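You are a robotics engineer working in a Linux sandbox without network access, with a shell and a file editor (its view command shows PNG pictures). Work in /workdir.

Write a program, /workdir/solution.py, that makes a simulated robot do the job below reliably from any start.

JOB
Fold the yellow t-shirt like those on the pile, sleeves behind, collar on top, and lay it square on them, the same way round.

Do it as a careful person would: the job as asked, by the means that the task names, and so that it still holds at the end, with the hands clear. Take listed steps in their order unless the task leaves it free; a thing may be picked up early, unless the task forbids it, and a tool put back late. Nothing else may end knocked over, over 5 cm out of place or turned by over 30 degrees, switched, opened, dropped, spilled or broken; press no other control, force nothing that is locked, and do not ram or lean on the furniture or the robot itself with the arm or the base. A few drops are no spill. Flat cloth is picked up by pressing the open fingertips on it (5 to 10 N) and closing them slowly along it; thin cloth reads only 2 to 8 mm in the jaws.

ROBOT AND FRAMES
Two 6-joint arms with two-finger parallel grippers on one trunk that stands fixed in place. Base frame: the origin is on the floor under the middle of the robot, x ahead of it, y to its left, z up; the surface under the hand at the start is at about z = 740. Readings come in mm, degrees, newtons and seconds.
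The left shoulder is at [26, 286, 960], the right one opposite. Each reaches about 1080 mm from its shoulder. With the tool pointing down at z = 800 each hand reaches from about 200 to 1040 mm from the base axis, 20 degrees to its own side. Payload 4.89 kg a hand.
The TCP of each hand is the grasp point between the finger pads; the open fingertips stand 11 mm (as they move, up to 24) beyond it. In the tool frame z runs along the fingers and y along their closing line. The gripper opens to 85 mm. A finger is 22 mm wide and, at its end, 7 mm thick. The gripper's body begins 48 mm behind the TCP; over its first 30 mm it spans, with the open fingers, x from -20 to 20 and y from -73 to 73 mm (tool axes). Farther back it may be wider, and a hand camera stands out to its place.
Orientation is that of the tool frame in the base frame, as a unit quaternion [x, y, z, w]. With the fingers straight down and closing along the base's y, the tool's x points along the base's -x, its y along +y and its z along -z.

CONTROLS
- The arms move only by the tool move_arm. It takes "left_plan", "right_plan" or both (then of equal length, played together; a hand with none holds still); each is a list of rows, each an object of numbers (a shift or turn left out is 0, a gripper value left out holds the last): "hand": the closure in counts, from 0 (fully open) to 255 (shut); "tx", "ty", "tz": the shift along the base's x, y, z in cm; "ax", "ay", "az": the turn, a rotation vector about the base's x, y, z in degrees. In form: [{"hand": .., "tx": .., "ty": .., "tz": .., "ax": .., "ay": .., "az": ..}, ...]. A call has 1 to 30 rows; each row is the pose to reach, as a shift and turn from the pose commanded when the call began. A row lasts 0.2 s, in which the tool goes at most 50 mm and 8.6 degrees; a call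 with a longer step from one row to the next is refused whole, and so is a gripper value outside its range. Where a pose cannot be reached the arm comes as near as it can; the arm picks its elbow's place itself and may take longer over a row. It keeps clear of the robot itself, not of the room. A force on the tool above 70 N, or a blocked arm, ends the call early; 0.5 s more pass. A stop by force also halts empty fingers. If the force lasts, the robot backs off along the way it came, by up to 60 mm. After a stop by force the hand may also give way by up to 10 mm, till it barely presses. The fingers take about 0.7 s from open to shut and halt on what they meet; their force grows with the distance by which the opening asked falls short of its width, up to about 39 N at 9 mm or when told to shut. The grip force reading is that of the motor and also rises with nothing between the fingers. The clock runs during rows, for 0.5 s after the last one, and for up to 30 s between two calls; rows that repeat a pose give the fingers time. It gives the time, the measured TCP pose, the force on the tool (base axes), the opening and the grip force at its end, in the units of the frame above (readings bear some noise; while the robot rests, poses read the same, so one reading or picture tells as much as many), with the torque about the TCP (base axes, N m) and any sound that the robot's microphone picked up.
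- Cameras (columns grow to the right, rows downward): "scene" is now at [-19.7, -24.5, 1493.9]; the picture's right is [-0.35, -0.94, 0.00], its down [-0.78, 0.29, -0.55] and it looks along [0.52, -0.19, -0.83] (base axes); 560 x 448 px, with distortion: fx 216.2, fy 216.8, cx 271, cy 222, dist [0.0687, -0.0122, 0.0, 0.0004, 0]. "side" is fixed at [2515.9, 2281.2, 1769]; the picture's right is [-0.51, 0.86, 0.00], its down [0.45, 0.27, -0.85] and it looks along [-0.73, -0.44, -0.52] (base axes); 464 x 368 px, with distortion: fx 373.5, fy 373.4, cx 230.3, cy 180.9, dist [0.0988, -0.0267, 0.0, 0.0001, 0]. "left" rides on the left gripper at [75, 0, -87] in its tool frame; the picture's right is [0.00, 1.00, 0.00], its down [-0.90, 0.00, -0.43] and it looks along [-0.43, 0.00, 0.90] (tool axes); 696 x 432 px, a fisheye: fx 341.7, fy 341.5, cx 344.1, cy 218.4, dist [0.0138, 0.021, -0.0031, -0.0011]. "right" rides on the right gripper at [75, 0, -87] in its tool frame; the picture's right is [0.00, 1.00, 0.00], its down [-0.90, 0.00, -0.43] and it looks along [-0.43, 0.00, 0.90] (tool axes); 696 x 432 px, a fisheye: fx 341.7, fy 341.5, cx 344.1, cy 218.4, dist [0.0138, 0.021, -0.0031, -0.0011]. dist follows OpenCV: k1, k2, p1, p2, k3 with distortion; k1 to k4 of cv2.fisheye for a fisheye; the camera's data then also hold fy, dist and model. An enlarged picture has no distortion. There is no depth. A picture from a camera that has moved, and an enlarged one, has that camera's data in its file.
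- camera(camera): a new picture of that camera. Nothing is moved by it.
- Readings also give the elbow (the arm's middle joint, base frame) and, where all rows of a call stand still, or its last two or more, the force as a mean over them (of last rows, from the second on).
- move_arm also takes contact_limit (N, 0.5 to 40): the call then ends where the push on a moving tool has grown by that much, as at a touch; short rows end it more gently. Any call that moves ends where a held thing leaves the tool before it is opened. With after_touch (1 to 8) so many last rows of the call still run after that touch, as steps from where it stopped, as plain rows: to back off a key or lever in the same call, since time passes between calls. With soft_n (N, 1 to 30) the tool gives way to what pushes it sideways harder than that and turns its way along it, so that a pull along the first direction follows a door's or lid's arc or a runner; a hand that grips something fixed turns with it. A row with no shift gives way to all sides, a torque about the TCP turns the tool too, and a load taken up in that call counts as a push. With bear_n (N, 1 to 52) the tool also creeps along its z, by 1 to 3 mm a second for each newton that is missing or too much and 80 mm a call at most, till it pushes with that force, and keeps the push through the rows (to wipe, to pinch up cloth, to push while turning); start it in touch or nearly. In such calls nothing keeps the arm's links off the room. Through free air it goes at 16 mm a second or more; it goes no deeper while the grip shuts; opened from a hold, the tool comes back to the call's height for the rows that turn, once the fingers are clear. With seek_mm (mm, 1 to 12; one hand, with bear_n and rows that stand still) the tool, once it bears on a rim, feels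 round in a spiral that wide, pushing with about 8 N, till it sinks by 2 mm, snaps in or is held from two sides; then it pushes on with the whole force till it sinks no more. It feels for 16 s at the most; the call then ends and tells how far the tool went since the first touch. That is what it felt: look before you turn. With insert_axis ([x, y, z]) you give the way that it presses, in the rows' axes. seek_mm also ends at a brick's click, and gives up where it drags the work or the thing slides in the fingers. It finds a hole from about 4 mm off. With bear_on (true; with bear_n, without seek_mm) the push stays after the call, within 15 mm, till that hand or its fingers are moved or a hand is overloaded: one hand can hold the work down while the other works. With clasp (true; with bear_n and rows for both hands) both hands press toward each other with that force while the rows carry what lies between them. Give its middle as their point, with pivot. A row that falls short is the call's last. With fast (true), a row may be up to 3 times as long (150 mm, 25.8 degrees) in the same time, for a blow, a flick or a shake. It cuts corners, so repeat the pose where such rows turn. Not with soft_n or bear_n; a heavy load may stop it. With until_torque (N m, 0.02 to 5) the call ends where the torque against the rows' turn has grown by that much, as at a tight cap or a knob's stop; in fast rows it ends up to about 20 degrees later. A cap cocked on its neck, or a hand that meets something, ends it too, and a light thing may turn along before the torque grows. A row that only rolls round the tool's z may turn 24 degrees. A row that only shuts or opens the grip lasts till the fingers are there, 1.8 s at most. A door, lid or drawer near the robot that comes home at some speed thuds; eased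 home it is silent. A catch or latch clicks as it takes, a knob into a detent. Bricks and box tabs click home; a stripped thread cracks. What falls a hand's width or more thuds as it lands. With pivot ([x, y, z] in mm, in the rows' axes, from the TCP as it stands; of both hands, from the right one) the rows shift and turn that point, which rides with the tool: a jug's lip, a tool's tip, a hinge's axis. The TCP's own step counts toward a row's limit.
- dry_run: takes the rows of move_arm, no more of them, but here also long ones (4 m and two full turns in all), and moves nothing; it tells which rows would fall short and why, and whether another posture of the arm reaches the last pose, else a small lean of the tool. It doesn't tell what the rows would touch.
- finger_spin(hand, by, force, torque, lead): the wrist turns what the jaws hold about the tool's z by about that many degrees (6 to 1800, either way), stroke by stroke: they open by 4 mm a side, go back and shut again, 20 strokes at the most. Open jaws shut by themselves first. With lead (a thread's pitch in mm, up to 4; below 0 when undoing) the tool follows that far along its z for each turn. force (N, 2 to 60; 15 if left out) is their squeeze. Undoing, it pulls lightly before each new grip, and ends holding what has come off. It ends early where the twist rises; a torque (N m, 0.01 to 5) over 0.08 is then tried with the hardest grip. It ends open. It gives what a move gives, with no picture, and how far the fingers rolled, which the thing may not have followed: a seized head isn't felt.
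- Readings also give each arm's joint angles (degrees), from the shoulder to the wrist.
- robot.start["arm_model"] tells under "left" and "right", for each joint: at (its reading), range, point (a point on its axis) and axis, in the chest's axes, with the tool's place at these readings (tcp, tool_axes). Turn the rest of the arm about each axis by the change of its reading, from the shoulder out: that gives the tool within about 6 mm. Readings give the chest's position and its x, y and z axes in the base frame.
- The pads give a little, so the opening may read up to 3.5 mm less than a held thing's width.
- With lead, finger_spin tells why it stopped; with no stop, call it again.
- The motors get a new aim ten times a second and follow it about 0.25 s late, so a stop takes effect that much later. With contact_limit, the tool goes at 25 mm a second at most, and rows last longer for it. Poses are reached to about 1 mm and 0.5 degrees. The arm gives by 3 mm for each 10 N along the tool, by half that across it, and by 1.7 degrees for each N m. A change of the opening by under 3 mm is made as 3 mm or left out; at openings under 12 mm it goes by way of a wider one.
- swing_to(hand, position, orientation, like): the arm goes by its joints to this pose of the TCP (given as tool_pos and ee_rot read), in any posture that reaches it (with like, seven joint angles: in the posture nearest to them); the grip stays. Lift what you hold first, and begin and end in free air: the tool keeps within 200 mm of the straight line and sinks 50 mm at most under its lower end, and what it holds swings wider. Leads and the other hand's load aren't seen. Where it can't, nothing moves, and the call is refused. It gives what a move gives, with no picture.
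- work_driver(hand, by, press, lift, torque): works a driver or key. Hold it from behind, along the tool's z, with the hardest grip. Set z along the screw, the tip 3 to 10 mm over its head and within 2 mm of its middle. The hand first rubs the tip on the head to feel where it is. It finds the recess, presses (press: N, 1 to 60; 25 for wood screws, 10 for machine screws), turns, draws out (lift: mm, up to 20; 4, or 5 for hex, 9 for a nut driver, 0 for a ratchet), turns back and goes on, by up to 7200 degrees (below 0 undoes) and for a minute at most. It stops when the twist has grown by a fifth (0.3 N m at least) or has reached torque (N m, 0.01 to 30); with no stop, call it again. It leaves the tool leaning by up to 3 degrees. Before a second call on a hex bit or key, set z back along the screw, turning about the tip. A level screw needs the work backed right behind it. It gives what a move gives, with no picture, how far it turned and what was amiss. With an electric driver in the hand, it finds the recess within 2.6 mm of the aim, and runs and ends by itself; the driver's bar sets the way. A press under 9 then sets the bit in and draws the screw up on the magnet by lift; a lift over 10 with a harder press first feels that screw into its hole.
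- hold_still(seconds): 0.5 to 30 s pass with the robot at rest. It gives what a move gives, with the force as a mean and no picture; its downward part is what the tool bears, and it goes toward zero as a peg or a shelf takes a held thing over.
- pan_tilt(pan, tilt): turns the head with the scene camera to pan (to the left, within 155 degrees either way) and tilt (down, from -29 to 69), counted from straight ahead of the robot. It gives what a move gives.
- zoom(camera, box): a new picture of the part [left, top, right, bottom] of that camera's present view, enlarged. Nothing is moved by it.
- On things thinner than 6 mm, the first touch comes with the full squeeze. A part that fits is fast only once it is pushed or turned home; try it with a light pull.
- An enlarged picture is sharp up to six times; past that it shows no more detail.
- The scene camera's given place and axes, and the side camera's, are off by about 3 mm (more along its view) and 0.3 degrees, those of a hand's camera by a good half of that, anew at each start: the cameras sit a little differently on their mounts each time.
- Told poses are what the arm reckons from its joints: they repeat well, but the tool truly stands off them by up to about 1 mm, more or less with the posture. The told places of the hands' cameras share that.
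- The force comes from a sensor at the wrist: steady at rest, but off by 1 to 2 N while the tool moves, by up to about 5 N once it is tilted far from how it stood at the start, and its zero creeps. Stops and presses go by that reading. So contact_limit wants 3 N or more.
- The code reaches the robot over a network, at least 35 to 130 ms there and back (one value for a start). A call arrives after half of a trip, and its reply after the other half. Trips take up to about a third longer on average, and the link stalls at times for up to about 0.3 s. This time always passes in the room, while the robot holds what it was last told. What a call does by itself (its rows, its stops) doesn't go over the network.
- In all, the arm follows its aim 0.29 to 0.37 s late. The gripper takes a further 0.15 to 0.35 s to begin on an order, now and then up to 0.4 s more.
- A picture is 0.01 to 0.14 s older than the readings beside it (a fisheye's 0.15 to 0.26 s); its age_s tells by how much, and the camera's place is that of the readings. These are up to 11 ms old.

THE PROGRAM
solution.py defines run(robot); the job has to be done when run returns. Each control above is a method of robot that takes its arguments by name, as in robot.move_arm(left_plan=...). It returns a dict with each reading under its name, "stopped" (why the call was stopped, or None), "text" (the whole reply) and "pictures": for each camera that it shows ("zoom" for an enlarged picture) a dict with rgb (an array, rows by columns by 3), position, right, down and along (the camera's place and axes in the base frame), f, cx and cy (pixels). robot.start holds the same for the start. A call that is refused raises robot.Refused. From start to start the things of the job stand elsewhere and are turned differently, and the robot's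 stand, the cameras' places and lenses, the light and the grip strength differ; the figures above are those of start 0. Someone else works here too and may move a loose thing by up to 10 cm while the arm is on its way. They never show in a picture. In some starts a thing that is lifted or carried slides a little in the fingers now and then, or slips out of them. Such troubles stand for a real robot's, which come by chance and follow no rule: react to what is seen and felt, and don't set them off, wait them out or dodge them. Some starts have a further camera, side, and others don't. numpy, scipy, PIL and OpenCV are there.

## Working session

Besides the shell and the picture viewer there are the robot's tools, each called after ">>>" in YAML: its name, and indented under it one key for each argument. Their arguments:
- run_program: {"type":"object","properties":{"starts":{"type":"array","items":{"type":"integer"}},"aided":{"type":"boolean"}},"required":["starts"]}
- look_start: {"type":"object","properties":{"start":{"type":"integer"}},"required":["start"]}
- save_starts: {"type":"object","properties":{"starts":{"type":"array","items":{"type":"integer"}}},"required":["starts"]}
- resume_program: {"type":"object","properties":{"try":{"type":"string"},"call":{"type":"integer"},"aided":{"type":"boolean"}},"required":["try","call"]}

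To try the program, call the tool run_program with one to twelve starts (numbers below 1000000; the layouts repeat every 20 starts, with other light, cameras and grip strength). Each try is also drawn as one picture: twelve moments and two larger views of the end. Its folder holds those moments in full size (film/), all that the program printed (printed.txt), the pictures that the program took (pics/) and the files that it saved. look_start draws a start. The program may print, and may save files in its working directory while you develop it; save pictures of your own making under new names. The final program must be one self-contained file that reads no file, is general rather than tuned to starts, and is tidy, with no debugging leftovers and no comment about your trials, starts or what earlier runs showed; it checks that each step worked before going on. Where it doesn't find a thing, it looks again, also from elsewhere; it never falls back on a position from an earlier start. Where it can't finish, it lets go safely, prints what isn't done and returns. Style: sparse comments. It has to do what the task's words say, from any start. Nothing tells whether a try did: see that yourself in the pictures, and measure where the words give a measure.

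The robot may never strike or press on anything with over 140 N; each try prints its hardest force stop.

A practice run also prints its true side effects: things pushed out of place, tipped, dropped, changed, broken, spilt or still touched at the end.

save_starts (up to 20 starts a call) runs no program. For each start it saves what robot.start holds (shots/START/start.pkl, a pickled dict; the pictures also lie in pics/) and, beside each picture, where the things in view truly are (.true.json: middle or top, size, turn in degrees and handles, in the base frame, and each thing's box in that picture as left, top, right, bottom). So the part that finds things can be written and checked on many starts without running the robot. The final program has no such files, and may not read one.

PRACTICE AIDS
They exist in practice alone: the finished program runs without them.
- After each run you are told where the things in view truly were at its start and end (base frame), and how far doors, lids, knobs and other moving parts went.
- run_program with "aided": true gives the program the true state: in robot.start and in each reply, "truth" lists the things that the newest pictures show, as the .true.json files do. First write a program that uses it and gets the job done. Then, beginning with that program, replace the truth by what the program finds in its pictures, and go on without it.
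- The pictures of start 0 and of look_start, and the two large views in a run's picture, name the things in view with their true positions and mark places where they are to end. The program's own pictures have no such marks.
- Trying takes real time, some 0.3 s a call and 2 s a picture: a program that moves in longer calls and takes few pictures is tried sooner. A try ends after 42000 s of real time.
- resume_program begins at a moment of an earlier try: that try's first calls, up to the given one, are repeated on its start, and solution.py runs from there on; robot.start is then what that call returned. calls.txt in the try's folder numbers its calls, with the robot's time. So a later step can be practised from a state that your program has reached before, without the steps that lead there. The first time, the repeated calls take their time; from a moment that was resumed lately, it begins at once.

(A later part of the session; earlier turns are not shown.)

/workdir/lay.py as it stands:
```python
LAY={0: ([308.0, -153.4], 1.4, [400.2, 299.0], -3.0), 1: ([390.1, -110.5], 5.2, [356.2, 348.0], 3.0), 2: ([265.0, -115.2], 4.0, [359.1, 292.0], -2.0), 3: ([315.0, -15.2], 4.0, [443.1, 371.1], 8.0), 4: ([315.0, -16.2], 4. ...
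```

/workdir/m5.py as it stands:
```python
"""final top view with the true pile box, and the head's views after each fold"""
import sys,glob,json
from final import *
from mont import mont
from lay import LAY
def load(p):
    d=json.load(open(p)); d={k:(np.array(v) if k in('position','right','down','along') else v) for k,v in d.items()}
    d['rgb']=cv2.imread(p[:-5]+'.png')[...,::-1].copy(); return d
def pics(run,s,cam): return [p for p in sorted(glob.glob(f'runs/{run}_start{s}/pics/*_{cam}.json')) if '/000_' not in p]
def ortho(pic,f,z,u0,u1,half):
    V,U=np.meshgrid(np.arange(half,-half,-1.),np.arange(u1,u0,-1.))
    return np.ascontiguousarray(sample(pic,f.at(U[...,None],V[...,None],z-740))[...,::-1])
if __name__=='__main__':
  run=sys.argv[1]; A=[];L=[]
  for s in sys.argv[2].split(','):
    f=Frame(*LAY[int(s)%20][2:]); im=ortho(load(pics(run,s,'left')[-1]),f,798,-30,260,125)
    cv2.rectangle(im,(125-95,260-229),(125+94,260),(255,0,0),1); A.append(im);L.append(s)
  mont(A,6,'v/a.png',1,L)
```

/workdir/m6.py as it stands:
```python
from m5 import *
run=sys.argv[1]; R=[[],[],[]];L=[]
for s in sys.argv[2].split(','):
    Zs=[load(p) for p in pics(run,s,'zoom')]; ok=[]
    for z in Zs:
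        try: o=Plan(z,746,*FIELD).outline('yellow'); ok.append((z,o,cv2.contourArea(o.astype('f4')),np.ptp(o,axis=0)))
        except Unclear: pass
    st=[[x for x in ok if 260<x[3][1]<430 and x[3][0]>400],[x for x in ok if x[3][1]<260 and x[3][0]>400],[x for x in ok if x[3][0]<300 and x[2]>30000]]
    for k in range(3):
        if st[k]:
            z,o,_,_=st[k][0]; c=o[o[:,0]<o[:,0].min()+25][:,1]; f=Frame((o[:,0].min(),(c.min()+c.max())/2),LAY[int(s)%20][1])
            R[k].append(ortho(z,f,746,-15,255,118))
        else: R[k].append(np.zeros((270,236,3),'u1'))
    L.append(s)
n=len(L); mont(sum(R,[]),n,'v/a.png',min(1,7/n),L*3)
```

>>> run_program:
  starts: [42,45,46,48,50,51,53,55,56,57,58,59]

```text
start 42: the program ran to its end; ended at 121 s after 119 calls; force stops 0; side effects: none; picture: runs/014_start42/film.png
truly, at the start (base frame, mm): yellow t-shirt middle [484.0, -100.0, 742.0], its own corners (two of the hem, then the upper outer ends) [[703.0, 82.0, 742.0], [727.0, -250.0, 742.0], [387.0, -360.0, 743.0], [352.0, 143.0, 743.0]], the middle of its top edge [282.0, -115.0, 742.0], 100% lying open; jam jar middle [543.0, -509.0, 773.0], turned -90.0 degrees; folded t-shirt middle [473.0, 288.0, 771.0], turned -92.0 degrees; jam jar middle [543.0, -595.0, 773.0], turned -90.0 degrees; folded t-shirt middle [483.0, 288.0, 750.0], turned -95.0 degrees; jam jar middle [464.0, -552.0, 773.0], turned -90.0 degrees; jar clip middle [388.0, -514.0, 760.0], turned -84.0 degrees; washing basket middle [790.0, 265.0, 777.0], turned -88.0 degrees; jam jar middle [543.0, -681.0, 773.0], turned -90.0 degrees; jam jar middle [464.0, -638.0, 773.0], turned -90.0 degrees
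truly, at the end (base frame, mm): yellow t-shirt middle [467.0, 296.0, 797.0], its own corners (two of the hem, then the upper outer ends) [[553.0, 341.0, 791.0], [537.0, 257.0, 795.0], [515.0, 352.0, 807.0], [523.0, 246.0, 802.0]], the middle of its top edge [586.0, 292.0, 782.0], 27% lying open; folded t-shirt middle [473.0, 288.0, 771.0], turned -92.0 degrees; folded t-shirt middle [483.0, 288.0, 750.0], turned -95.0 degrees; jam jar middle [543.0, -509.0, 773.0], turned -90.0 degrees; washing basket middle [790.0, 265.0, 777.0], turned -88.0 degrees; jam jar middle [464.0, -552.0, 773.0], turned -90.0 degrees; jam jar middle [543.0, -595.0, 773.0], turned -90.0 degrees; jar clip middle [388.0, -514.0, 760.0], turned -84.0 degrees; jam jar middle [464.0, -638.0, 773.0], turned -90.0 degrees; jam jar middle [543.0, -681.0, 773.0], turned -90.0 degrees; jar clip middle [388.0, -610.0, 760.0], turned -94.0 degrees; jar clip middle [309.0, -562.0, 760.0], turned -97.0 degrees
The shirt measures 227 x 175 mm, the pile 218 x 176 mm; edges within 13 mm, turned by -0 degrees.

start 45: the program ran to its end; ended at 126 s after 115 calls; force stops 0; side effects: none; picture: runs/014_start45/film.png
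truly, at the start (base frame, mm): yellow t-shirt middle [540.0, 2.0, 742.0], its own corners (two of the hem, then the upper outer ends) [[758.0, 185.0, 742.0], [783.0, -147.0, 742.0], [444.0, -259.0, 743.0], [407.0, 245.0, 743.0]], the middle of its top edge [338.0, -14.0, 742.0], 100% lying open; washing basket middle [840.0, 415.0, 777.0], turned -88.0 degrees; folded t-shirt middle [546.0, 440.0, 771.0], turned -88.0 degrees; folded t-shirt middle [556.0, 444.0, 750.0], turned -91.0 degrees; jam jar middle [593.0, -359.0, 773.0], turned -90.0 degrees; jar clip middle [438.0, -364.0, 760.0], turned -84.0 degrees; jam jar middle [514.0, -402.0, 773.0], turned -90.0 degrees; jam jar middle [593.0, -445.0, 773.0], turned -90.0 degrees
truly, at the end (base frame, mm): yellow t-shirt middle [534.0, 443.0, 795.0], its own corners (two of the hem, then the upper outer ends) [[618.0, 478.0, 785.0], [621.0, 402.0, 784.0], [586.0, 506.0, 801.0], [574.0, 380.0, 798.0]], the middle of its top edge [656.0, 455.0, 783.0], 27% lying open; jam jar middle [593.0, -359.0, 773.0], turned -90.0 degrees; jam jar middle [514.0, -402.0, 773.0], turned -90.0 degrees; jam jar middle [593.0, -445.0, 773.0], turned -90.0 degrees; folded t-shirt middle [546.0, 440.0, 771.0], turned -88.0 degrees; folded t-shirt middle [556.0, 444.0, 750.0], turned -91.0 degrees; jar clip middle [438.0, -364.0, 760.0], turned -84.0 degrees; jam jar middle [514.0, -488.0, 773.0], turned -90.0 degrees; jam jar middle [593.0, -531.0, 773.0], turned -90.0 degrees; jar clip middle [438.0, -460.0, 760.0], turned -94.0 degrees; jar clip middle [359.0, -412.0, 760.0], turned -97.0 degrees; washing basket middle [840.0, 415.0, 777.0], turned -88.0 degrees; jar clip middle [438.0, -556.0, 760.0], turned -81.0 degrees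; jar clip middle [359.0, -508.0, 760.0], turned -87.0 degrees
The shirt measures 234 x 172 mm, the pile 218 x 177 mm; edges within 11 mm, turned by -0 degrees.

start 46: the program ran to its end; ended at 131 s after 127 calls; force stops 0; side effects: none; picture: runs/014_start46/film.png
truly, at the start (base frame, mm): yellow t-shirt middle [487.0, 15.0, 742.0], its own corners (two of the hem, then the upper outer ends) [[707.0, 196.0, 742.0], [729.0, -137.0, 742.0], [389.0, -245.0, 743.0], [356.0, 259.0, 743.0]], the middle of its top edge [285.0, 2.0, 742.0], 100% lying open; folded t-shirt middle [484.0, 438.0, 771.0], turned -94.0 degrees; jam jar middle [543.0, -359.0, 773.0], turned -90.0 degrees; folded t-shirt middle [494.0, 437.0, 750.0], turned -97.0 degrees; jam jar middle [464.0, -402.0, 773.0], turned -90.0 degrees; jar clip middle [388.0, -364.0, 760.0], turned -84.0 degrees; jam jar middle [543.0, -445.0, 773.0], turned -90.0 degrees; washing basket middle [790.0, 415.0, 777.0], turned -88.0 degrees; jam jar middle [464.0, -488.0, 773.0], turned -90.0 degrees; jar clip middle [388.0, -460.0, 760.0], turned -94.0 degrees; jar clip middle [309.0, -412.0, 760.0], turned -97.0 degrees; jam jar middle [543.0, -531.0, 773.0], turned -90.0 degrees
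truly, at the end (base frame, mm): yellow t-shirt middle [472.0, 438.0, 798.0], its own corners (two of the hem, then the upper outer ends) [[551.0, 465.0, 787.0], [543.0, 388.0, 785.0], [527.0, 488.0, 805.0], [509.0, 377.0, 799.0]], the middle of its top edge [592.0, 425.0, 783.0], 27% lying open; jam jar middle [543.0, -359.0, 773.0], turned -90.0 degrees; jam jar middle [543.0, -445.0, 773.0], turned -90.0 degrees; jam jar middle [464.0, -402.0, 773.0], turned -90.0 degrees; folded t-shirt middle [484.0, 438.0, 771.0], turned -94.0 degrees; folded t-shirt middle [494.0, 437.0, 750.0], turned -97.0 degrees; jam jar middle [464.0, -488.0, 773.0], turned -90.0 degrees; jam jar middle [543.0, -531.0, 773.0], turned -90.0 degrees; washing basket middle [790.0, 415.0, 777.0], turned -88.0 degrees; jar clip middle [388.0, -364.0, 760.0], turned -84.0 degrees; jar clip middle [388.0, -460.0, 760.0], turned -94.0 degrees; jar clip middle [309.0, -412.0, 760.0], turned -97.0 degrees; jar clip middle [388.0, -556.0, 760.0], turned -81.0 degrees; jar clip middle [309.0, -508.0, 760.0], turned -87.0 degrees
Trying again: the shirt has been moved.
The shirt measures 231 x 176 mm, the pile 218 x 177 mm; edges within 11 mm, turned by -0 degrees.

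start 48: the program ran to its end; ended at 135 s after 118 calls; force stops 0; side effects: none; picture: runs/014_start48/film.png
truly, at the start (base frame, mm): yellow t-shirt middle [534.0, -50.0, 742.0], its own corners (two of the hem, then the upper outer ends) [[753.0, 132.0, 742.0], [777.0, -200.0, 742.0], [437.0, -310.0, 743.0], [402.0, 193.0, 743.0]], the middle of its top edge [332.0, -64.0, 742.0], 100% lying open; jam jar middle [593.0, -459.0, 773.0], turned -90.0 degrees; folded t-shirt middle [572.0, 310.0, 771.0], turned -88.0 degrees; jam jar middle [514.0, -502.0, 773.0], turned -90.0 degrees; jam jar middle [593.0, -545.0, 773.0], turned -90.0 degrees; folded t-shirt middle [582.0, 314.0, 750.0], turned -91.0 degrees; jar clip middle [438.0, -464.0, 760.0], turned -84.0 degrees; jam jar middle [514.0, -588.0, 773.0], turned -90.0 degrees; jar clip middle [438.0, -560.0, 760.0], turned -94.0 degrees; jam jar middle [593.0, -631.0, 773.0], turned -90.0 degrees; jar clip middle [359.0, -512.0, 760.0], turned -97.0 degrees; jar clip middle [438.0, -656.0, 760.0], turned -81.0 degrees; jar clip middle [359.0, -608.0, 760.0], turned -87.0 degrees; washing basket middle [840.0, 315.0, 777.0], turned -88.0 degrees
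truly, at the end (base frame, mm): yellow t-shirt middle [562.0, 316.0, 797.0], its own corners (two of the hem, then the upper outer ends) [[641.0, 358.0, 798.0], [656.0, 271.0, 792.0], [613.0, 355.0, 807.0], [603.0, 268.0, 795.0]], the middle of its top edge [674.0, 342.0, 783.0], 27% lying open; folded t-shirt middle [572.0, 310.0, 771.0], turned -88.0 degrees; folded t-shirt middle [582.0, 314.0, 750.0], turned -91.0 degrees; jam jar middle [593.0, -459.0, 773.0], turned -90.0 degrees; jam jar middle [514.0, -502.0, 773.0], turned -90.0 degrees; jam jar middle [593.0, -545.0, 773.0], turned -90.0 degrees; jar clip middle [438.0, -464.0, 760.0], turned -84.0 degrees; washing basket middle [840.0, 315.0, 777.0], turned -88.0 degrees; jam jar middle [514.0, -588.0, 773.0], turned -90.0 degrees; jar clip middle [438.0, -560.0, 760.0], turned -94.0 degrees; jam jar middle [593.0, -631.0, 773.0], turned -90.0 degrees; jar clip middle [359.0, -512.0, 760.0], turned -97.0 degrees; jar clip middle [438.0, -656.0, 760.0], turned -81.0 degrees; jar clip middle [359.0, -608.0, 760.0], turned -87.0 degrees
The shirt measures 232 x 179 mm, the pile 218 x 177 mm; edges within 14 mm, turned by 3 degrees.

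start 50: the program ran to its end; ended at 127 s after 120 calls; force stops 0; side effects: none; picture: runs/014_start50/film.png
truly, at the start (base frame, mm): yellow t-shirt middle [584.0, -100.0, 742.0], its own corners (two of the hem, then the upper outer ends) [[803.0, 82.0, 742.0], [827.0, -250.0, 742.0], [487.0, -360.0, 743.0], [452.0, 143.0, 743.0]], the middle of its top edge [382.0, -115.0, 742.0], 100% lying open; jam jar middle [643.0, -509.0, 773.0], turned -90.0 degrees; folded t-shirt middle [480.0, 262.0, 771.0], turned -75.0 degrees; jam jar middle [564.0, -552.0, 773.0], turned -90.0 degrees; folded t-shirt middle [490.0, 274.0, 750.0], turned -78.0 degrees; jam jar middle [643.0, -595.0, 773.0], turned -90.0 degrees; jar clip middle [488.0, -514.0, 760.0], turned -84.0 degrees; jam jar middle [564.0, -638.0, 773.0], turned -90.0 degrees; jar clip middle [488.0, -610.0, 760.0], turned -94.0 degrees; jam jar middle [643.0, -681.0, 773.0], turned -90.0 degrees; jar clip middle [409.0, -562.0, 760.0], turned -97.0 degrees; washing basket middle [890.0, 265.0, 777.0], turned -88.0 degrees; jar clip middle [488.0, -706.0, 760.0], turned -81.0 degrees; jar clip middle [409.0, -658.0, 760.0], turned -87.0 degrees
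truly, at the end (base frame, mm): yellow t-shirt middle [467.0, 262.0, 795.0], its own corners (two of the hem, then the upper outer ends) [[553.0, 321.0, 789.0], [568.0, 238.0, 787.0], [483.0, 333.0, 797.0], [531.0, 225.0, 801.0]], the middle of its top edge [575.0, 301.0, 783.0], 27% lying open; folded t-shirt middle [480.0, 262.0, 771.0], turned -75.0 degrees; folded t-shirt middle [490.0, 274.0, 750.0], turned -78.0 degrees; jam jar middle [643.0, -509.0, 773.0], turned -90.0 degrees; jam jar middle [564.0, -552.0, 773.0], turned -90.0 degrees; jar clip middle [488.0, -514.0, 760.0], turned -84.0 degrees; jam jar middle [643.0, -595.0, 773.0], turned -90.0 degrees; washing basket middle [890.0, 265.0, 777.0], turned -88.0 degrees; jar clip middle [409.0, -562.0, 760.0], turned -97.0 degrees; jar clip middle [488.0, -610.0, 760.0], turned -94.0 degrees; jam jar middle [564.0, -638.0, 773.0], turned -90.0 degrees; jam jar middle [643.0, -681.0, 773.0], turned -90.0 degrees
The shirt measures 226 x 180 mm, the pile 219 x 176 mm; edges within 11 mm, turned by 1 degrees.

start 51: the program ran to its end; ended at 131 s after 121 calls; force stops 0; side effects: none; picture: runs/014_start51/film.png
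truly, at the start (base frame, mm): yellow t-shirt middle [555.0, -61.0, 742.0], its own corners (two of the hem, then the upper outer ends) [[754.0, 143.0, 742.0], [812.0, -185.0, 742.0], [486.0, -329.0, 743.0], [398.0, 167.0, 743.0]], the middle of its top edge [355.0, -96.0, 742.0], 100% lying open; folded t-shirt middle [465.0, 363.0, 771.0], turned -84.0 degrees; folded t-shirt middle [477.0, 372.0, 750.0], turned -86.0 degrees; jam jar middle [593.0, -409.0, 773.0], turned -90.0 degrees; washing basket middle [840.0, 365.0, 777.0], turned -88.0 degrees; jar clip middle [438.0, -414.0, 760.0], turned -84.0 degrees; jam jar middle [514.0, -452.0, 773.0], turned -90.0 degrees; jam jar middle [593.0, -495.0, 773.0], turned -90.0 degrees; jar clip middle [359.0, -462.0, 760.0], turned -97.0 degrees; jar clip middle [438.0, -510.0, 760.0], turned -94.0 degrees; jam jar middle [514.0, -538.0, 773.0], turned -90.0 degrees
truly, at the end (base frame, mm): yellow t-shirt middle [453.0, 364.0, 796.0], its own corners (two of the hem, then the upper outer ends) [[542.0, 403.0, 791.0], [560.0, 320.0, 787.0], [491.0, 426.0, 801.0], [505.0, 313.0, 798.0]], the middle of its top edge [562.0, 380.0, 783.0], 25% lying open; jam jar middle [593.0, -409.0, 773.0], turned -90.0 degrees; folded t-shirt middle [465.0, 363.0, 771.0], turned -84.0 degrees; jam jar middle [514.0, -452.0, 773.0], turned -90.0 degrees; jam jar middle [593.0, -495.0, 773.0], turned -90.0 degrees; folded t-shirt middle [477.0, 372.0, 750.0], turned -86.0 degrees; jar clip middle [438.0, -414.0, 760.0], turned -84.0 degrees; jam jar middle [514.0, -538.0, 773.0], turned -90.0 degrees; jam jar middle [593.0, -581.0, 773.0], turned -90.0 degrees; jar clip middle [438.0, -510.0, 760.0], turned -94.0 degrees; washing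 basket middle [840.0, 365.0, 777.0], turned -88.0 degrees; jar clip middle [359.0, -462.0, 760.0], turned -97.0 degrees; jar clip middle [438.0, -606.0, 760.0], turned -81.0 degrees; jar clip middle [359.0, -558.0, 760.0], turned -87.0 degrees
The shirt measures 221 x 175 mm, the pile 218 x 177 mm; edges within 6 mm, turned by 1 degrees.

start 53: the program ran to its end; ended at 124 s after 125 calls; force stops 0; side effects: none; picture: runs/014_start53/film.png
truly, at the start (base frame, mm): yellow t-shirt middle [589.0, -147.0, 742.0], its own corners (two of the hem, then the upper outer ends) [[804.0, 40.0, 742.0], [835.0, -292.0, 742.0], [498.0, -409.0, 743.0], [451.0, 93.0, 743.0]], the middle of its top edge [387.0, -166.0, 742.0], 100% lying open; folded t-shirt middle [499.0, 282.0, 771.0], turned -87.0 degrees; folded t-shirt middle [510.0, 287.0, 750.0], turned -90.0 degrees; jam jar middle [593.0, -509.0, 773.0], turned -90.0 degrees; washing basket middle [840.0, 265.0, 777.0], turned -88.0 degrees; jam jar middle [514.0, -552.0, 773.0], turned -90.0 degrees; jar clip middle [438.0, -514.0, 760.0], turned -84.0 degrees; jam jar middle [593.0, -595.0, 773.0], turned -90.0 degrees; jar clip middle [359.0, -562.0, 760.0], turned -97.0 degrees; jar clip middle [438.0, -610.0, 760.0], turned -94.0 degrees; jam jar middle [514.0, -638.0, 773.0], turned -90.0 degrees
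truly, at the end (base frame, mm): yellow t-shirt middle [491.0, 284.0, 797.0], its own corners (two of the hem, then the upper outer ends) [[571.0, 317.0, 792.0], [588.0, 245.0, 791.0], [533.0, 337.0, 799.0], [561.0, 237.0, 808.0]], the middle of its top edge [608.0, 286.0, 783.0], 27% lying open; folded t-shirt middle [499.0, 282.0, 771.0], turned -87.0 degrees; folded t-shirt middle [510.0, 287.0, 750.0], turned -90.0 degrees; jam jar middle [593.0, -509.0, 773.0], turned -90.0 degrees; jam jar middle [514.0, -552.0, 773.0], turned -90.0 degrees; jar clip middle [438.0, -514.0, 760.0], turned -84.0 degrees; washing basket middle [840.0, 265.0, 777.0], turned -88.0 degrees; jam jar middle [593.0, -595.0, 773.0], turned -90.0 degrees; jam jar middle [514.0, -638.0, 773.0], turned -90.0 degrees; jar clip middle [438.0, -610.0, 760.0], turned -94.0 degrees; jar clip middle [359.0, -562.0, 760.0], turned -97.0 degrees; jam jar middle [593.0, -681.0, 773.0], turned -90.0 degrees
The shirt measures 230 x 177 mm, the pile 218 x 177 mm; edges within 8 mm, turned by 0 degrees.

start 55: the program ran to its end; ended at 126 s after 117 calls; force stops 0; side effects: none; picture: runs/014_start55/film.png
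truly, at the start (base frame, mm): yellow t-shirt middle [534.0, -50.0, 742.0], its own corners (two of the hem, then the upper outer ends) [[753.0, 132.0, 742.0], [777.0, -200.0, 742.0], [437.0, -310.0, 743.0], [402.0, 193.0, 743.0]], the middle of its top edge [332.0, -64.0, 742.0], 100% lying open; jam jar middle [593.0, -459.0, 773.0], turned -90.0 degrees; folded t-shirt middle [554.0, 338.0, 771.0], turned -85.0 degrees; jam jar middle [593.0, -545.0, 773.0], turned -90.0 degrees; folded t-shirt middle [566.0, 346.0, 750.0], turned -87.0 degrees; jam jar middle [514.0, -502.0, 773.0], turned -90.0 degrees; jar clip middle [438.0, -464.0, 760.0], turned -84.0 degrees; jam jar middle [514.0, -588.0, 773.0], turned -90.0 degrees; jam jar middle [593.0, -631.0, 773.0], turned -90.0 degrees; jar clip middle [438.0, -560.0, 760.0], turned -94.0 degrees; washing basket middle [840.0, 315.0, 777.0], turned -88.0 degrees
truly, at the end (base frame, mm): yellow t-shirt middle [541.0, 336.0, 797.0], its own corners (two of the hem, then the upper outer ends) [[629.0, 405.0, 790.0], [615.0, 300.0, 801.0], [573.0, 321.0, 795.0], [583.0, 299.0, 808.0]], the middle of its top edge [657.0, 334.0, 783.0], 27% lying open; folded t-shirt middle [554.0, 338.0, 771.0], turned -85.0 degrees; folded t-shirt middle [566.0, 346.0, 750.0], turned -87.0 degrees; jam jar middle [593.0, -459.0, 773.0], turned -90.0 degrees; jam jar middle [514.0, -502.0, 773.0], turned -90.0 degrees; jam jar middle [593.0, -545.0, 773.0], turned -90.0 degrees; jar clip middle [438.0, -464.0, 760.0], turned -84.0 degrees; washing basket middle [840.0, 315.0, 777.0], turned -88.0 degrees; jam jar middle [514.0, -588.0, 773.0], turned -90.0 degrees; jar clip middle [438.0, -560.0, 760.0], turned -94.0 degrees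; jam jar middle [593.0, -631.0, 773.0], turned -90.0 degrees; jar clip middle [359.0, -512.0, 760.0], turned -97.0 degrees; jar clip middle [438.0, -656.0, 760.0], turned -81.0 degrees; jar clip middle [359.0, -608.0, 760.0], turned -87.0 degrees
The shirt measures 231 x 181 mm, the pile 218 x 176 mm; edges within 8 mm, turned by 0 degrees.

start 56: the program ran to its end; ended at 121 s after 115 calls; force stops 0; side effects: none; picture: runs/014_start56/film.png
truly, at the start (base frame, mm): yellow t-shirt middle [645.0, -53.0, 742.0], its own corners (two of the hem, then the upper outer ends) [[876.0, 114.0, 742.0], [877.0, -219.0, 742.0], [531.0, -306.0, 743.0], [530.0, 199.0, 743.0]], the middle of its top edge [442.0, -53.0, 742.0], 100% lying open; folded t-shirt middle [659.0, 362.0, 771.0], turned -94.0 degrees; folded t-shirt middle [669.0, 361.0, 750.0], turned -97.0 degrees; jar clip middle [538.0, -414.0, 760.0], turned -84.0 degrees; jam jar middle [693.0, -409.0, 773.0], turned -90.0 degrees; jam jar middle [614.0, -452.0, 773.0], turned -90.0 degrees; jar clip middle [459.0, -462.0, 760.0], turned -97.0 degrees; washing basket middle [940.0, 365.0, 777.0], turned -88.0 degrees; jar clip middle [538.0, -510.0, 760.0], turned -94.0 degrees; jam jar middle [693.0, -495.0, 773.0], turned -90.0 degrees; jam jar middle [614.0, -538.0, 773.0], turned -90.0 degrees; jar clip middle [459.0, -558.0, 760.0], turned -87.0 degrees
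truly, at the end (base frame, mm): yellow t-shirt middle [649.0, 367.0, 796.0], its own corners (two of the hem, then the upper outer ends) [[734.0, 400.0, 786.0], [730.0, 324.0, 785.0], [722.0, 404.0, 804.0], [684.0, 308.0, 800.0]], the middle of its top edge [766.0, 371.0, 783.0], 28% lying open; folded t-shirt middle [659.0, 362.0, 771.0], turned -94.0 degrees; jam jar middle [693.0, -409.0, 773.0], turned -90.0 degrees; jam jar middle [614.0, -452.0, 773.0], turned -90.0 degrees; jar clip middle [538.0, -414.0, 760.0], turned -84.0 degrees; folded t-shirt middle [669.0, 361.0, 750.0], turned -97.0 degrees; jam jar middle [693.0, -495.0, 773.0], turned -90.0 degrees; jar clip middle [538.0, -510.0, 760.0], turned -94.0 degrees; jar clip middle [459.0, -462.0, 760.0], turned -97.0 degrees; jam jar middle [614.0, -538.0, 773.0], turned -90.0 degrees; jam jar middle [693.0, -581.0, 773.0], turned -90.0 degrees; jar clip middle [459.0, -558.0, 760.0], turned -87.0 degrees; jar clip middle [538.0, -606.0, 760.0], turned -81.0 degrees; washing basket middle [940.0, 365.0, 777.0], turned -88.0 degrees
The shirt measures 232 x 180 mm, the pile 219 x 177 mm; edges within 11 mm, turned by 1 degrees.

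start 57: the program ran to its end; ended at 129 s after 116 calls; force stops 0; side effects: none; picture: runs/014_start57/film.png
truly, at the start (base frame, mm): yellow t-shirt middle [559.0, 63.0, 742.0], its own corners (two of the hem, then the upper outer ends) [[778.0, 245.0, 742.0], [802.0, -87.0, 742.0], [462.0, -197.0, 742.0], [427.0, 306.0, 742.0]], the middle of its top edge [357.0, 48.0, 742.0], 100% lying open; folded t-shirt middle [516.0, 494.0, 771.0], turned -87.0 degrees; folded t-shirt middle [527.0, 499.0, 750.0], turned -90.0 degrees; jam jar middle [593.0, -309.0, 773.0], turned -90.0 degrees; jar clip middle [438.0, -314.0, 760.0], turned -84.0 degrees; jam jar middle [514.0, -352.0, 773.0], turned -90.0 degrees; washing basket middle [840.0, 465.0, 777.0], turned -88.0 degrees; jam jar middle [593.0, -395.0, 773.0], turned -90.0 degrees; jar clip middle [359.0, -362.0, 760.0], turned -97.0 degrees; jar clip middle [438.0, -410.0, 760.0], turned -94.0 degrees; jam jar middle [514.0, -438.0, 773.0], turned -90.0 degrees
truly, at the end (base frame, mm): yellow t-shirt middle [515.0, 492.0, 796.0], its own corners (two of the hem, then the upper outer ends) [[587.0, 570.0, 783.0], [591.0, 453.0, 786.0], [575.0, 536.0, 803.0], [563.0, 461.0, 795.0]], the middle of its top edge [631.0, 484.0, 783.0], 28% lying open; jam jar middle [593.0, -309.0, 773.0], turned -90.0 degrees; jam jar middle [593.0, -395.0, 773.0], turned -90.0 degrees; jam jar middle [514.0, -352.0, 773.0], turned -90.0 degrees; jam jar middle [514.0, -438.0, 773.0], turned -90.0 degrees; jam jar middle [593.0, -481.0, 773.0], turned -90.0 degrees; jar clip middle [438.0, -314.0, 760.0], turned -84.0 degrees; folded t-shirt middle [516.0, 494.0, 771.0], turned -87.0 degrees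; jar clip middle [438.0, -410.0, 760.0], turned -94.0 degrees; folded t-shirt middle [527.0, 499.0, 750.0], turned -90.0 degrees; jar clip middle [438.0, -506.0, 760.0], turned -81.0 degrees; jar clip middle [359.0, -362.0, 760.0], turned -97.0 degrees; jar clip middle [359.0, -458.0, 760.0], turned -87.0 degrees; washing basket middle [840.0, 465.0, 777.0], turned -88.0 degrees; leaflet middle [769.0, -680.0, 873.0], turned -90.0 degrees
The shirt measures 228 x 189 mm, the pile 218 x 178 mm; edges within 18 mm, turned by -2 degrees.

start 58: the program ran to its end; ended at 120 s after 117 calls; force stops 0; side effects: none; picture: runs/014_start58/film.png
truly, at the start (base frame, mm): yellow t-shirt middle [534.0, 50.0, 742.0], its own corners (two of the hem, then the upper outer ends) [[753.0, 232.0, 742.0], [777.0, -100.0, 742.0], [437.0, -210.0, 743.0], [402.0, 293.0, 743.0]], the middle of its top edge [332.0, 36.0, 742.0], 100% lying open; folded t-shirt middle [514.0, 407.0, 771.0], turned -79.0 degrees; jam jar middle [593.0, -359.0, 773.0], turned -90.0 degrees; folded t-shirt middle [524.0, 419.0, 750.0], turned -81.0 degrees; jam jar middle [514.0, -402.0, 773.0], turned -90.0 degrees; jar clip middle [438.0, -364.0, 760.0], turned -84.0 degrees; jam jar middle [593.0, -445.0, 773.0], turned -90.0 degrees; washing basket middle [840.0, 415.0, 777.0], turned -88.0 degrees; jam jar middle [514.0, -488.0, 773.0], turned -90.0 degrees; jar clip middle [438.0, -460.0, 760.0], turned -94.0 degrees; jar clip middle [359.0, -412.0, 760.0], turned -97.0 degrees; jam jar middle [593.0, -531.0, 773.0], turned -90.0 degrees
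truly, at the end (base frame, mm): yellow t-shirt middle [505.0, 408.0, 796.0], its own corners (two of the hem, then the upper outer ends) [[585.0, 457.0, 790.0], [595.0, 397.0, 785.0], [541.0, 476.0, 798.0], [563.0, 361.0, 791.0]], the middle of its top edge [623.0, 434.0, 782.0], 27% lying open; jam jar middle [593.0, -359.0, 773.0], turned -90.0 degrees; jam jar middle [514.0, -402.0, 773.0], turned -90.0 degrees; jam jar middle [593.0, -445.0, 773.0], turned -90.0 degrees; folded t-shirt middle [514.0, 407.0, 771.0], turned -79.0 degrees; folded t-shirt middle [524.0, 419.0, 750.0], turned -81.0 degrees; jam jar middle [514.0, -488.0, 773.0], turned -90.0 degrees; jar clip middle [438.0, -364.0, 760.0], turned -84.0 degrees; jam jar middle [593.0, -531.0, 773.0], turned -90.0 degrees; jar clip middle [438.0, -460.0, 760.0], turned -94.0 degrees; jar clip middle [359.0, -412.0, 760.0], turned -97.0 degrees; washing basket middle [840.0, 415.0, 777.0], turned -88.0 degrees; jar clip middle [438.0, -556.0, 760.0], turned -81.0 degrees; jar clip middle [359.0, -508.0, 760.0], turned -87.0 degrees
The shirt measures 229 x 176 mm, the pile 219 x 178 mm; edges within 11 mm, turned by 1 degrees.

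start 59: the program ran to its end; ended at 119 s after 117 calls; force stops 0; side effects: none; picture: runs/014_start59/film.png
truly, at the start (base frame, mm): yellow t-shirt middle [513.0, -16.0, 742.0], its own corners (two of the hem, then the upper outer ends) [[730.0, 169.0, 742.0], [757.0, -163.0, 742.0], [419.0, -277.0, 743.0], [378.0, 226.0, 743.0]], the middle of its top edge [311.0, -33.0, 742.0], 100% lying open; folded t-shirt middle [465.0, 426.0, 771.0], turned -96.0 degrees; washing basket middle [790.0, 415.0, 777.0], turned -88.0 degrees; jam jar middle [543.0, -359.0, 773.0], turned -90.0 degrees; folded t-shirt middle [475.0, 424.0, 750.0], turned -98.0 degrees; jam jar middle [464.0, -402.0, 773.0], turned -90.0 degrees; jam jar middle [543.0, -445.0, 773.0], turned -90.0 degrees; jar clip middle [388.0, -364.0, 760.0], turned -84.0 degrees; jam jar middle [464.0, -488.0, 773.0], turned -90.0 degrees; jar clip middle [388.0, -460.0, 760.0], turned -94.0 degrees; jam jar middle [543.0, -531.0, 773.0], turned -90.0 degrees; jar clip middle [309.0, -412.0, 760.0], turned -97.0 degrees
truly, at the end (base frame, mm): yellow t-shirt middle [459.0, 431.0, 796.0], its own corners (two of the hem, then the upper outer ends) [[545.0, 458.0, 792.0], [534.0, 370.0, 794.0], [515.0, 482.0, 807.0], [502.0, 370.0, 796.0]], the middle of its top edge [578.0, 424.0, 783.0], 26% lying open; jam jar middle [543.0, -359.0, 773.0], turned -90.0 degrees; jam jar middle [543.0, -445.0, 773.0], turned -90.0 degrees; jam jar middle [464.0, -402.0, 773.0], turned -90.0 degrees; folded t-shirt middle [465.0, 426.0, 771.0], turned -96.0 degrees; folded t-shirt middle [475.0, 424.0, 750.0], turned -98.0 degrees; jam jar middle [464.0, -488.0, 773.0], turned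 -90.0 degrees; jam jar middle [543.0, -531.0, 773.0], turned -90.0 degrees; washing basket middle [790.0, 415.0, 777.0], turned -88.0 degrees; jar clip middle [388.0, -364.0, 760.0], turned -84.0 degrees; jar clip middle [388.0, -460.0, 760.0], turned -94.0 degrees; jar clip middle [309.0, -412.0, 760.0], turned -97.0 degrees; jar clip middle [388.0, -556.0, 760.0], turned -81.0 degrees; jar clip middle [309.0, -508.0, 760.0], turned -87.0 degrees
The shirt measures 229 x 173 mm, the pile 218 x 177 mm; edges within 10 mm, turned by -1 degrees.
```

```bash
cd /workdir; cp final.py final_014.py; python3 m5.py 014 42,45,46,48,50,51,53,55,56,57,58,59; cp v/a.png v/b.png; python3 replay.py 014 42,45,46,48,50,51,53,55,56,57,58,59; python3 m6.py 014 42,45,46,48,50,51,53,55,56,57,58,59
```

```text
42 {off: [2,-3,3,2,4,0,-10,-8],pile: (-1,0,0.4,42),side: [81,79],pk: (229,170,0.92),skew: (-4.2),mid: [5,10,9],w: [165,170,183],v: (-84,104),u: (3,232)} 
45 {off: [1,-1,0,2,-4,-4,-8,-2],pile: (-5,-2,0.6,44),side: [78,71],pk: (230,168,0.87),skew: (0.4),mid: [1,0,3],w: [162,173,182],v: (-90,95),u: (-7,232)} 
46 {off: [0,3,1,4,5,5,-4,0],pile: (-6,0,0.5,41),stray: [573,500],side: [77,72],pk: (231,159,0.91),skew: (0.6),mid: [0,-1,-4],w: [159,177,174],v: (-93,95),u: (-5,227)} Trying again: the shirt has been moved. The shirt measures 231 x 176 mm, the pile 218 x 17
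48 {off: [-3,0,-2,2,-7,-9,-18,-6],pile: (-3,-2,0.4,42),side: [82,78],pk: (233,172,0.91),skew: (-1.1),mid: [-2,5,6],w: [161,178,184],v: (-89,102),u: (-5,232)} 
50 {off: [-1,2,0,4,-5,-2,-10,-5],pile: (-6,0,0.9,40),side: [79,78],pk: (228,170,0.91),skew: (0.6),mid: [0,4,12],w: [161,180,177],v: (-93,103),u: (-6,222)} 
51 {off: [-1,2,-1,3,0,3,-12,-4],pile: (-2,-4,1.1,40),side: [80,83],pk: (227,168,0.91),skew: (1.1),mid: [-5,-1,-1],w: [160,173,181],v: (-94,93),u: (-1,221)} 
53 {off: [-1,5,-2,1,-5,-1,-8,-6],pile: (-4,-3,1.3,41),side: [72,81],pk: (228,160,0.91),skew: (-2.5),mid: [-3,-1,0],w: [163,176,188],v: (-96,95),u: (-5,225)} 
55 {off: [3,4,-4,2,-6,-3,-10,-9],pile: (-6,-3,1.2,41),side: [79,80],pk: (228,169,0.9),skew: (-1.9),mid: [-5,-3,-4],w: [162,182,181],v: (-98,94),u: (-7,223)} 
56 {off: [-1,0,3,3,-1,2,-12,-1],pile: (-3,0,0.8,44),side: [82,73],pk: (235,167,0.91),skew: (2.5),mid: [0,2,3],w: [164,181,193],v: (-94,102),u: (-6,231)} 
57 {off: [4,1,0,1,-3,1,-4,0],pile: (-4,0,0.1,41),side: [80,80],pk: (227,171,0.91),skew: (3.0),mid: [-2,-5,-9],w: [170,186,199],v: (-109,94),u: (4,235)} 
58 {off: [4,2,-1,-2,1,2,-7,-2],pile: (-3,1,1.4,40),side: [77,79],pk: (229,164,0.9),skew: (1.3),mid: [2,4,7],w: [164,174,184],v: (-86,100),u: (1,232)} 
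59 {off: [-2,-2,3,4,-2,-2,-7,-1],pile: (-4,0,1.1,41),side: [81,77],pk: (227,162,0.89),skew: (-2.1),mid: [0,2,3],w: [161,172,181],v: (-89,99),u: (0,230)} 
```

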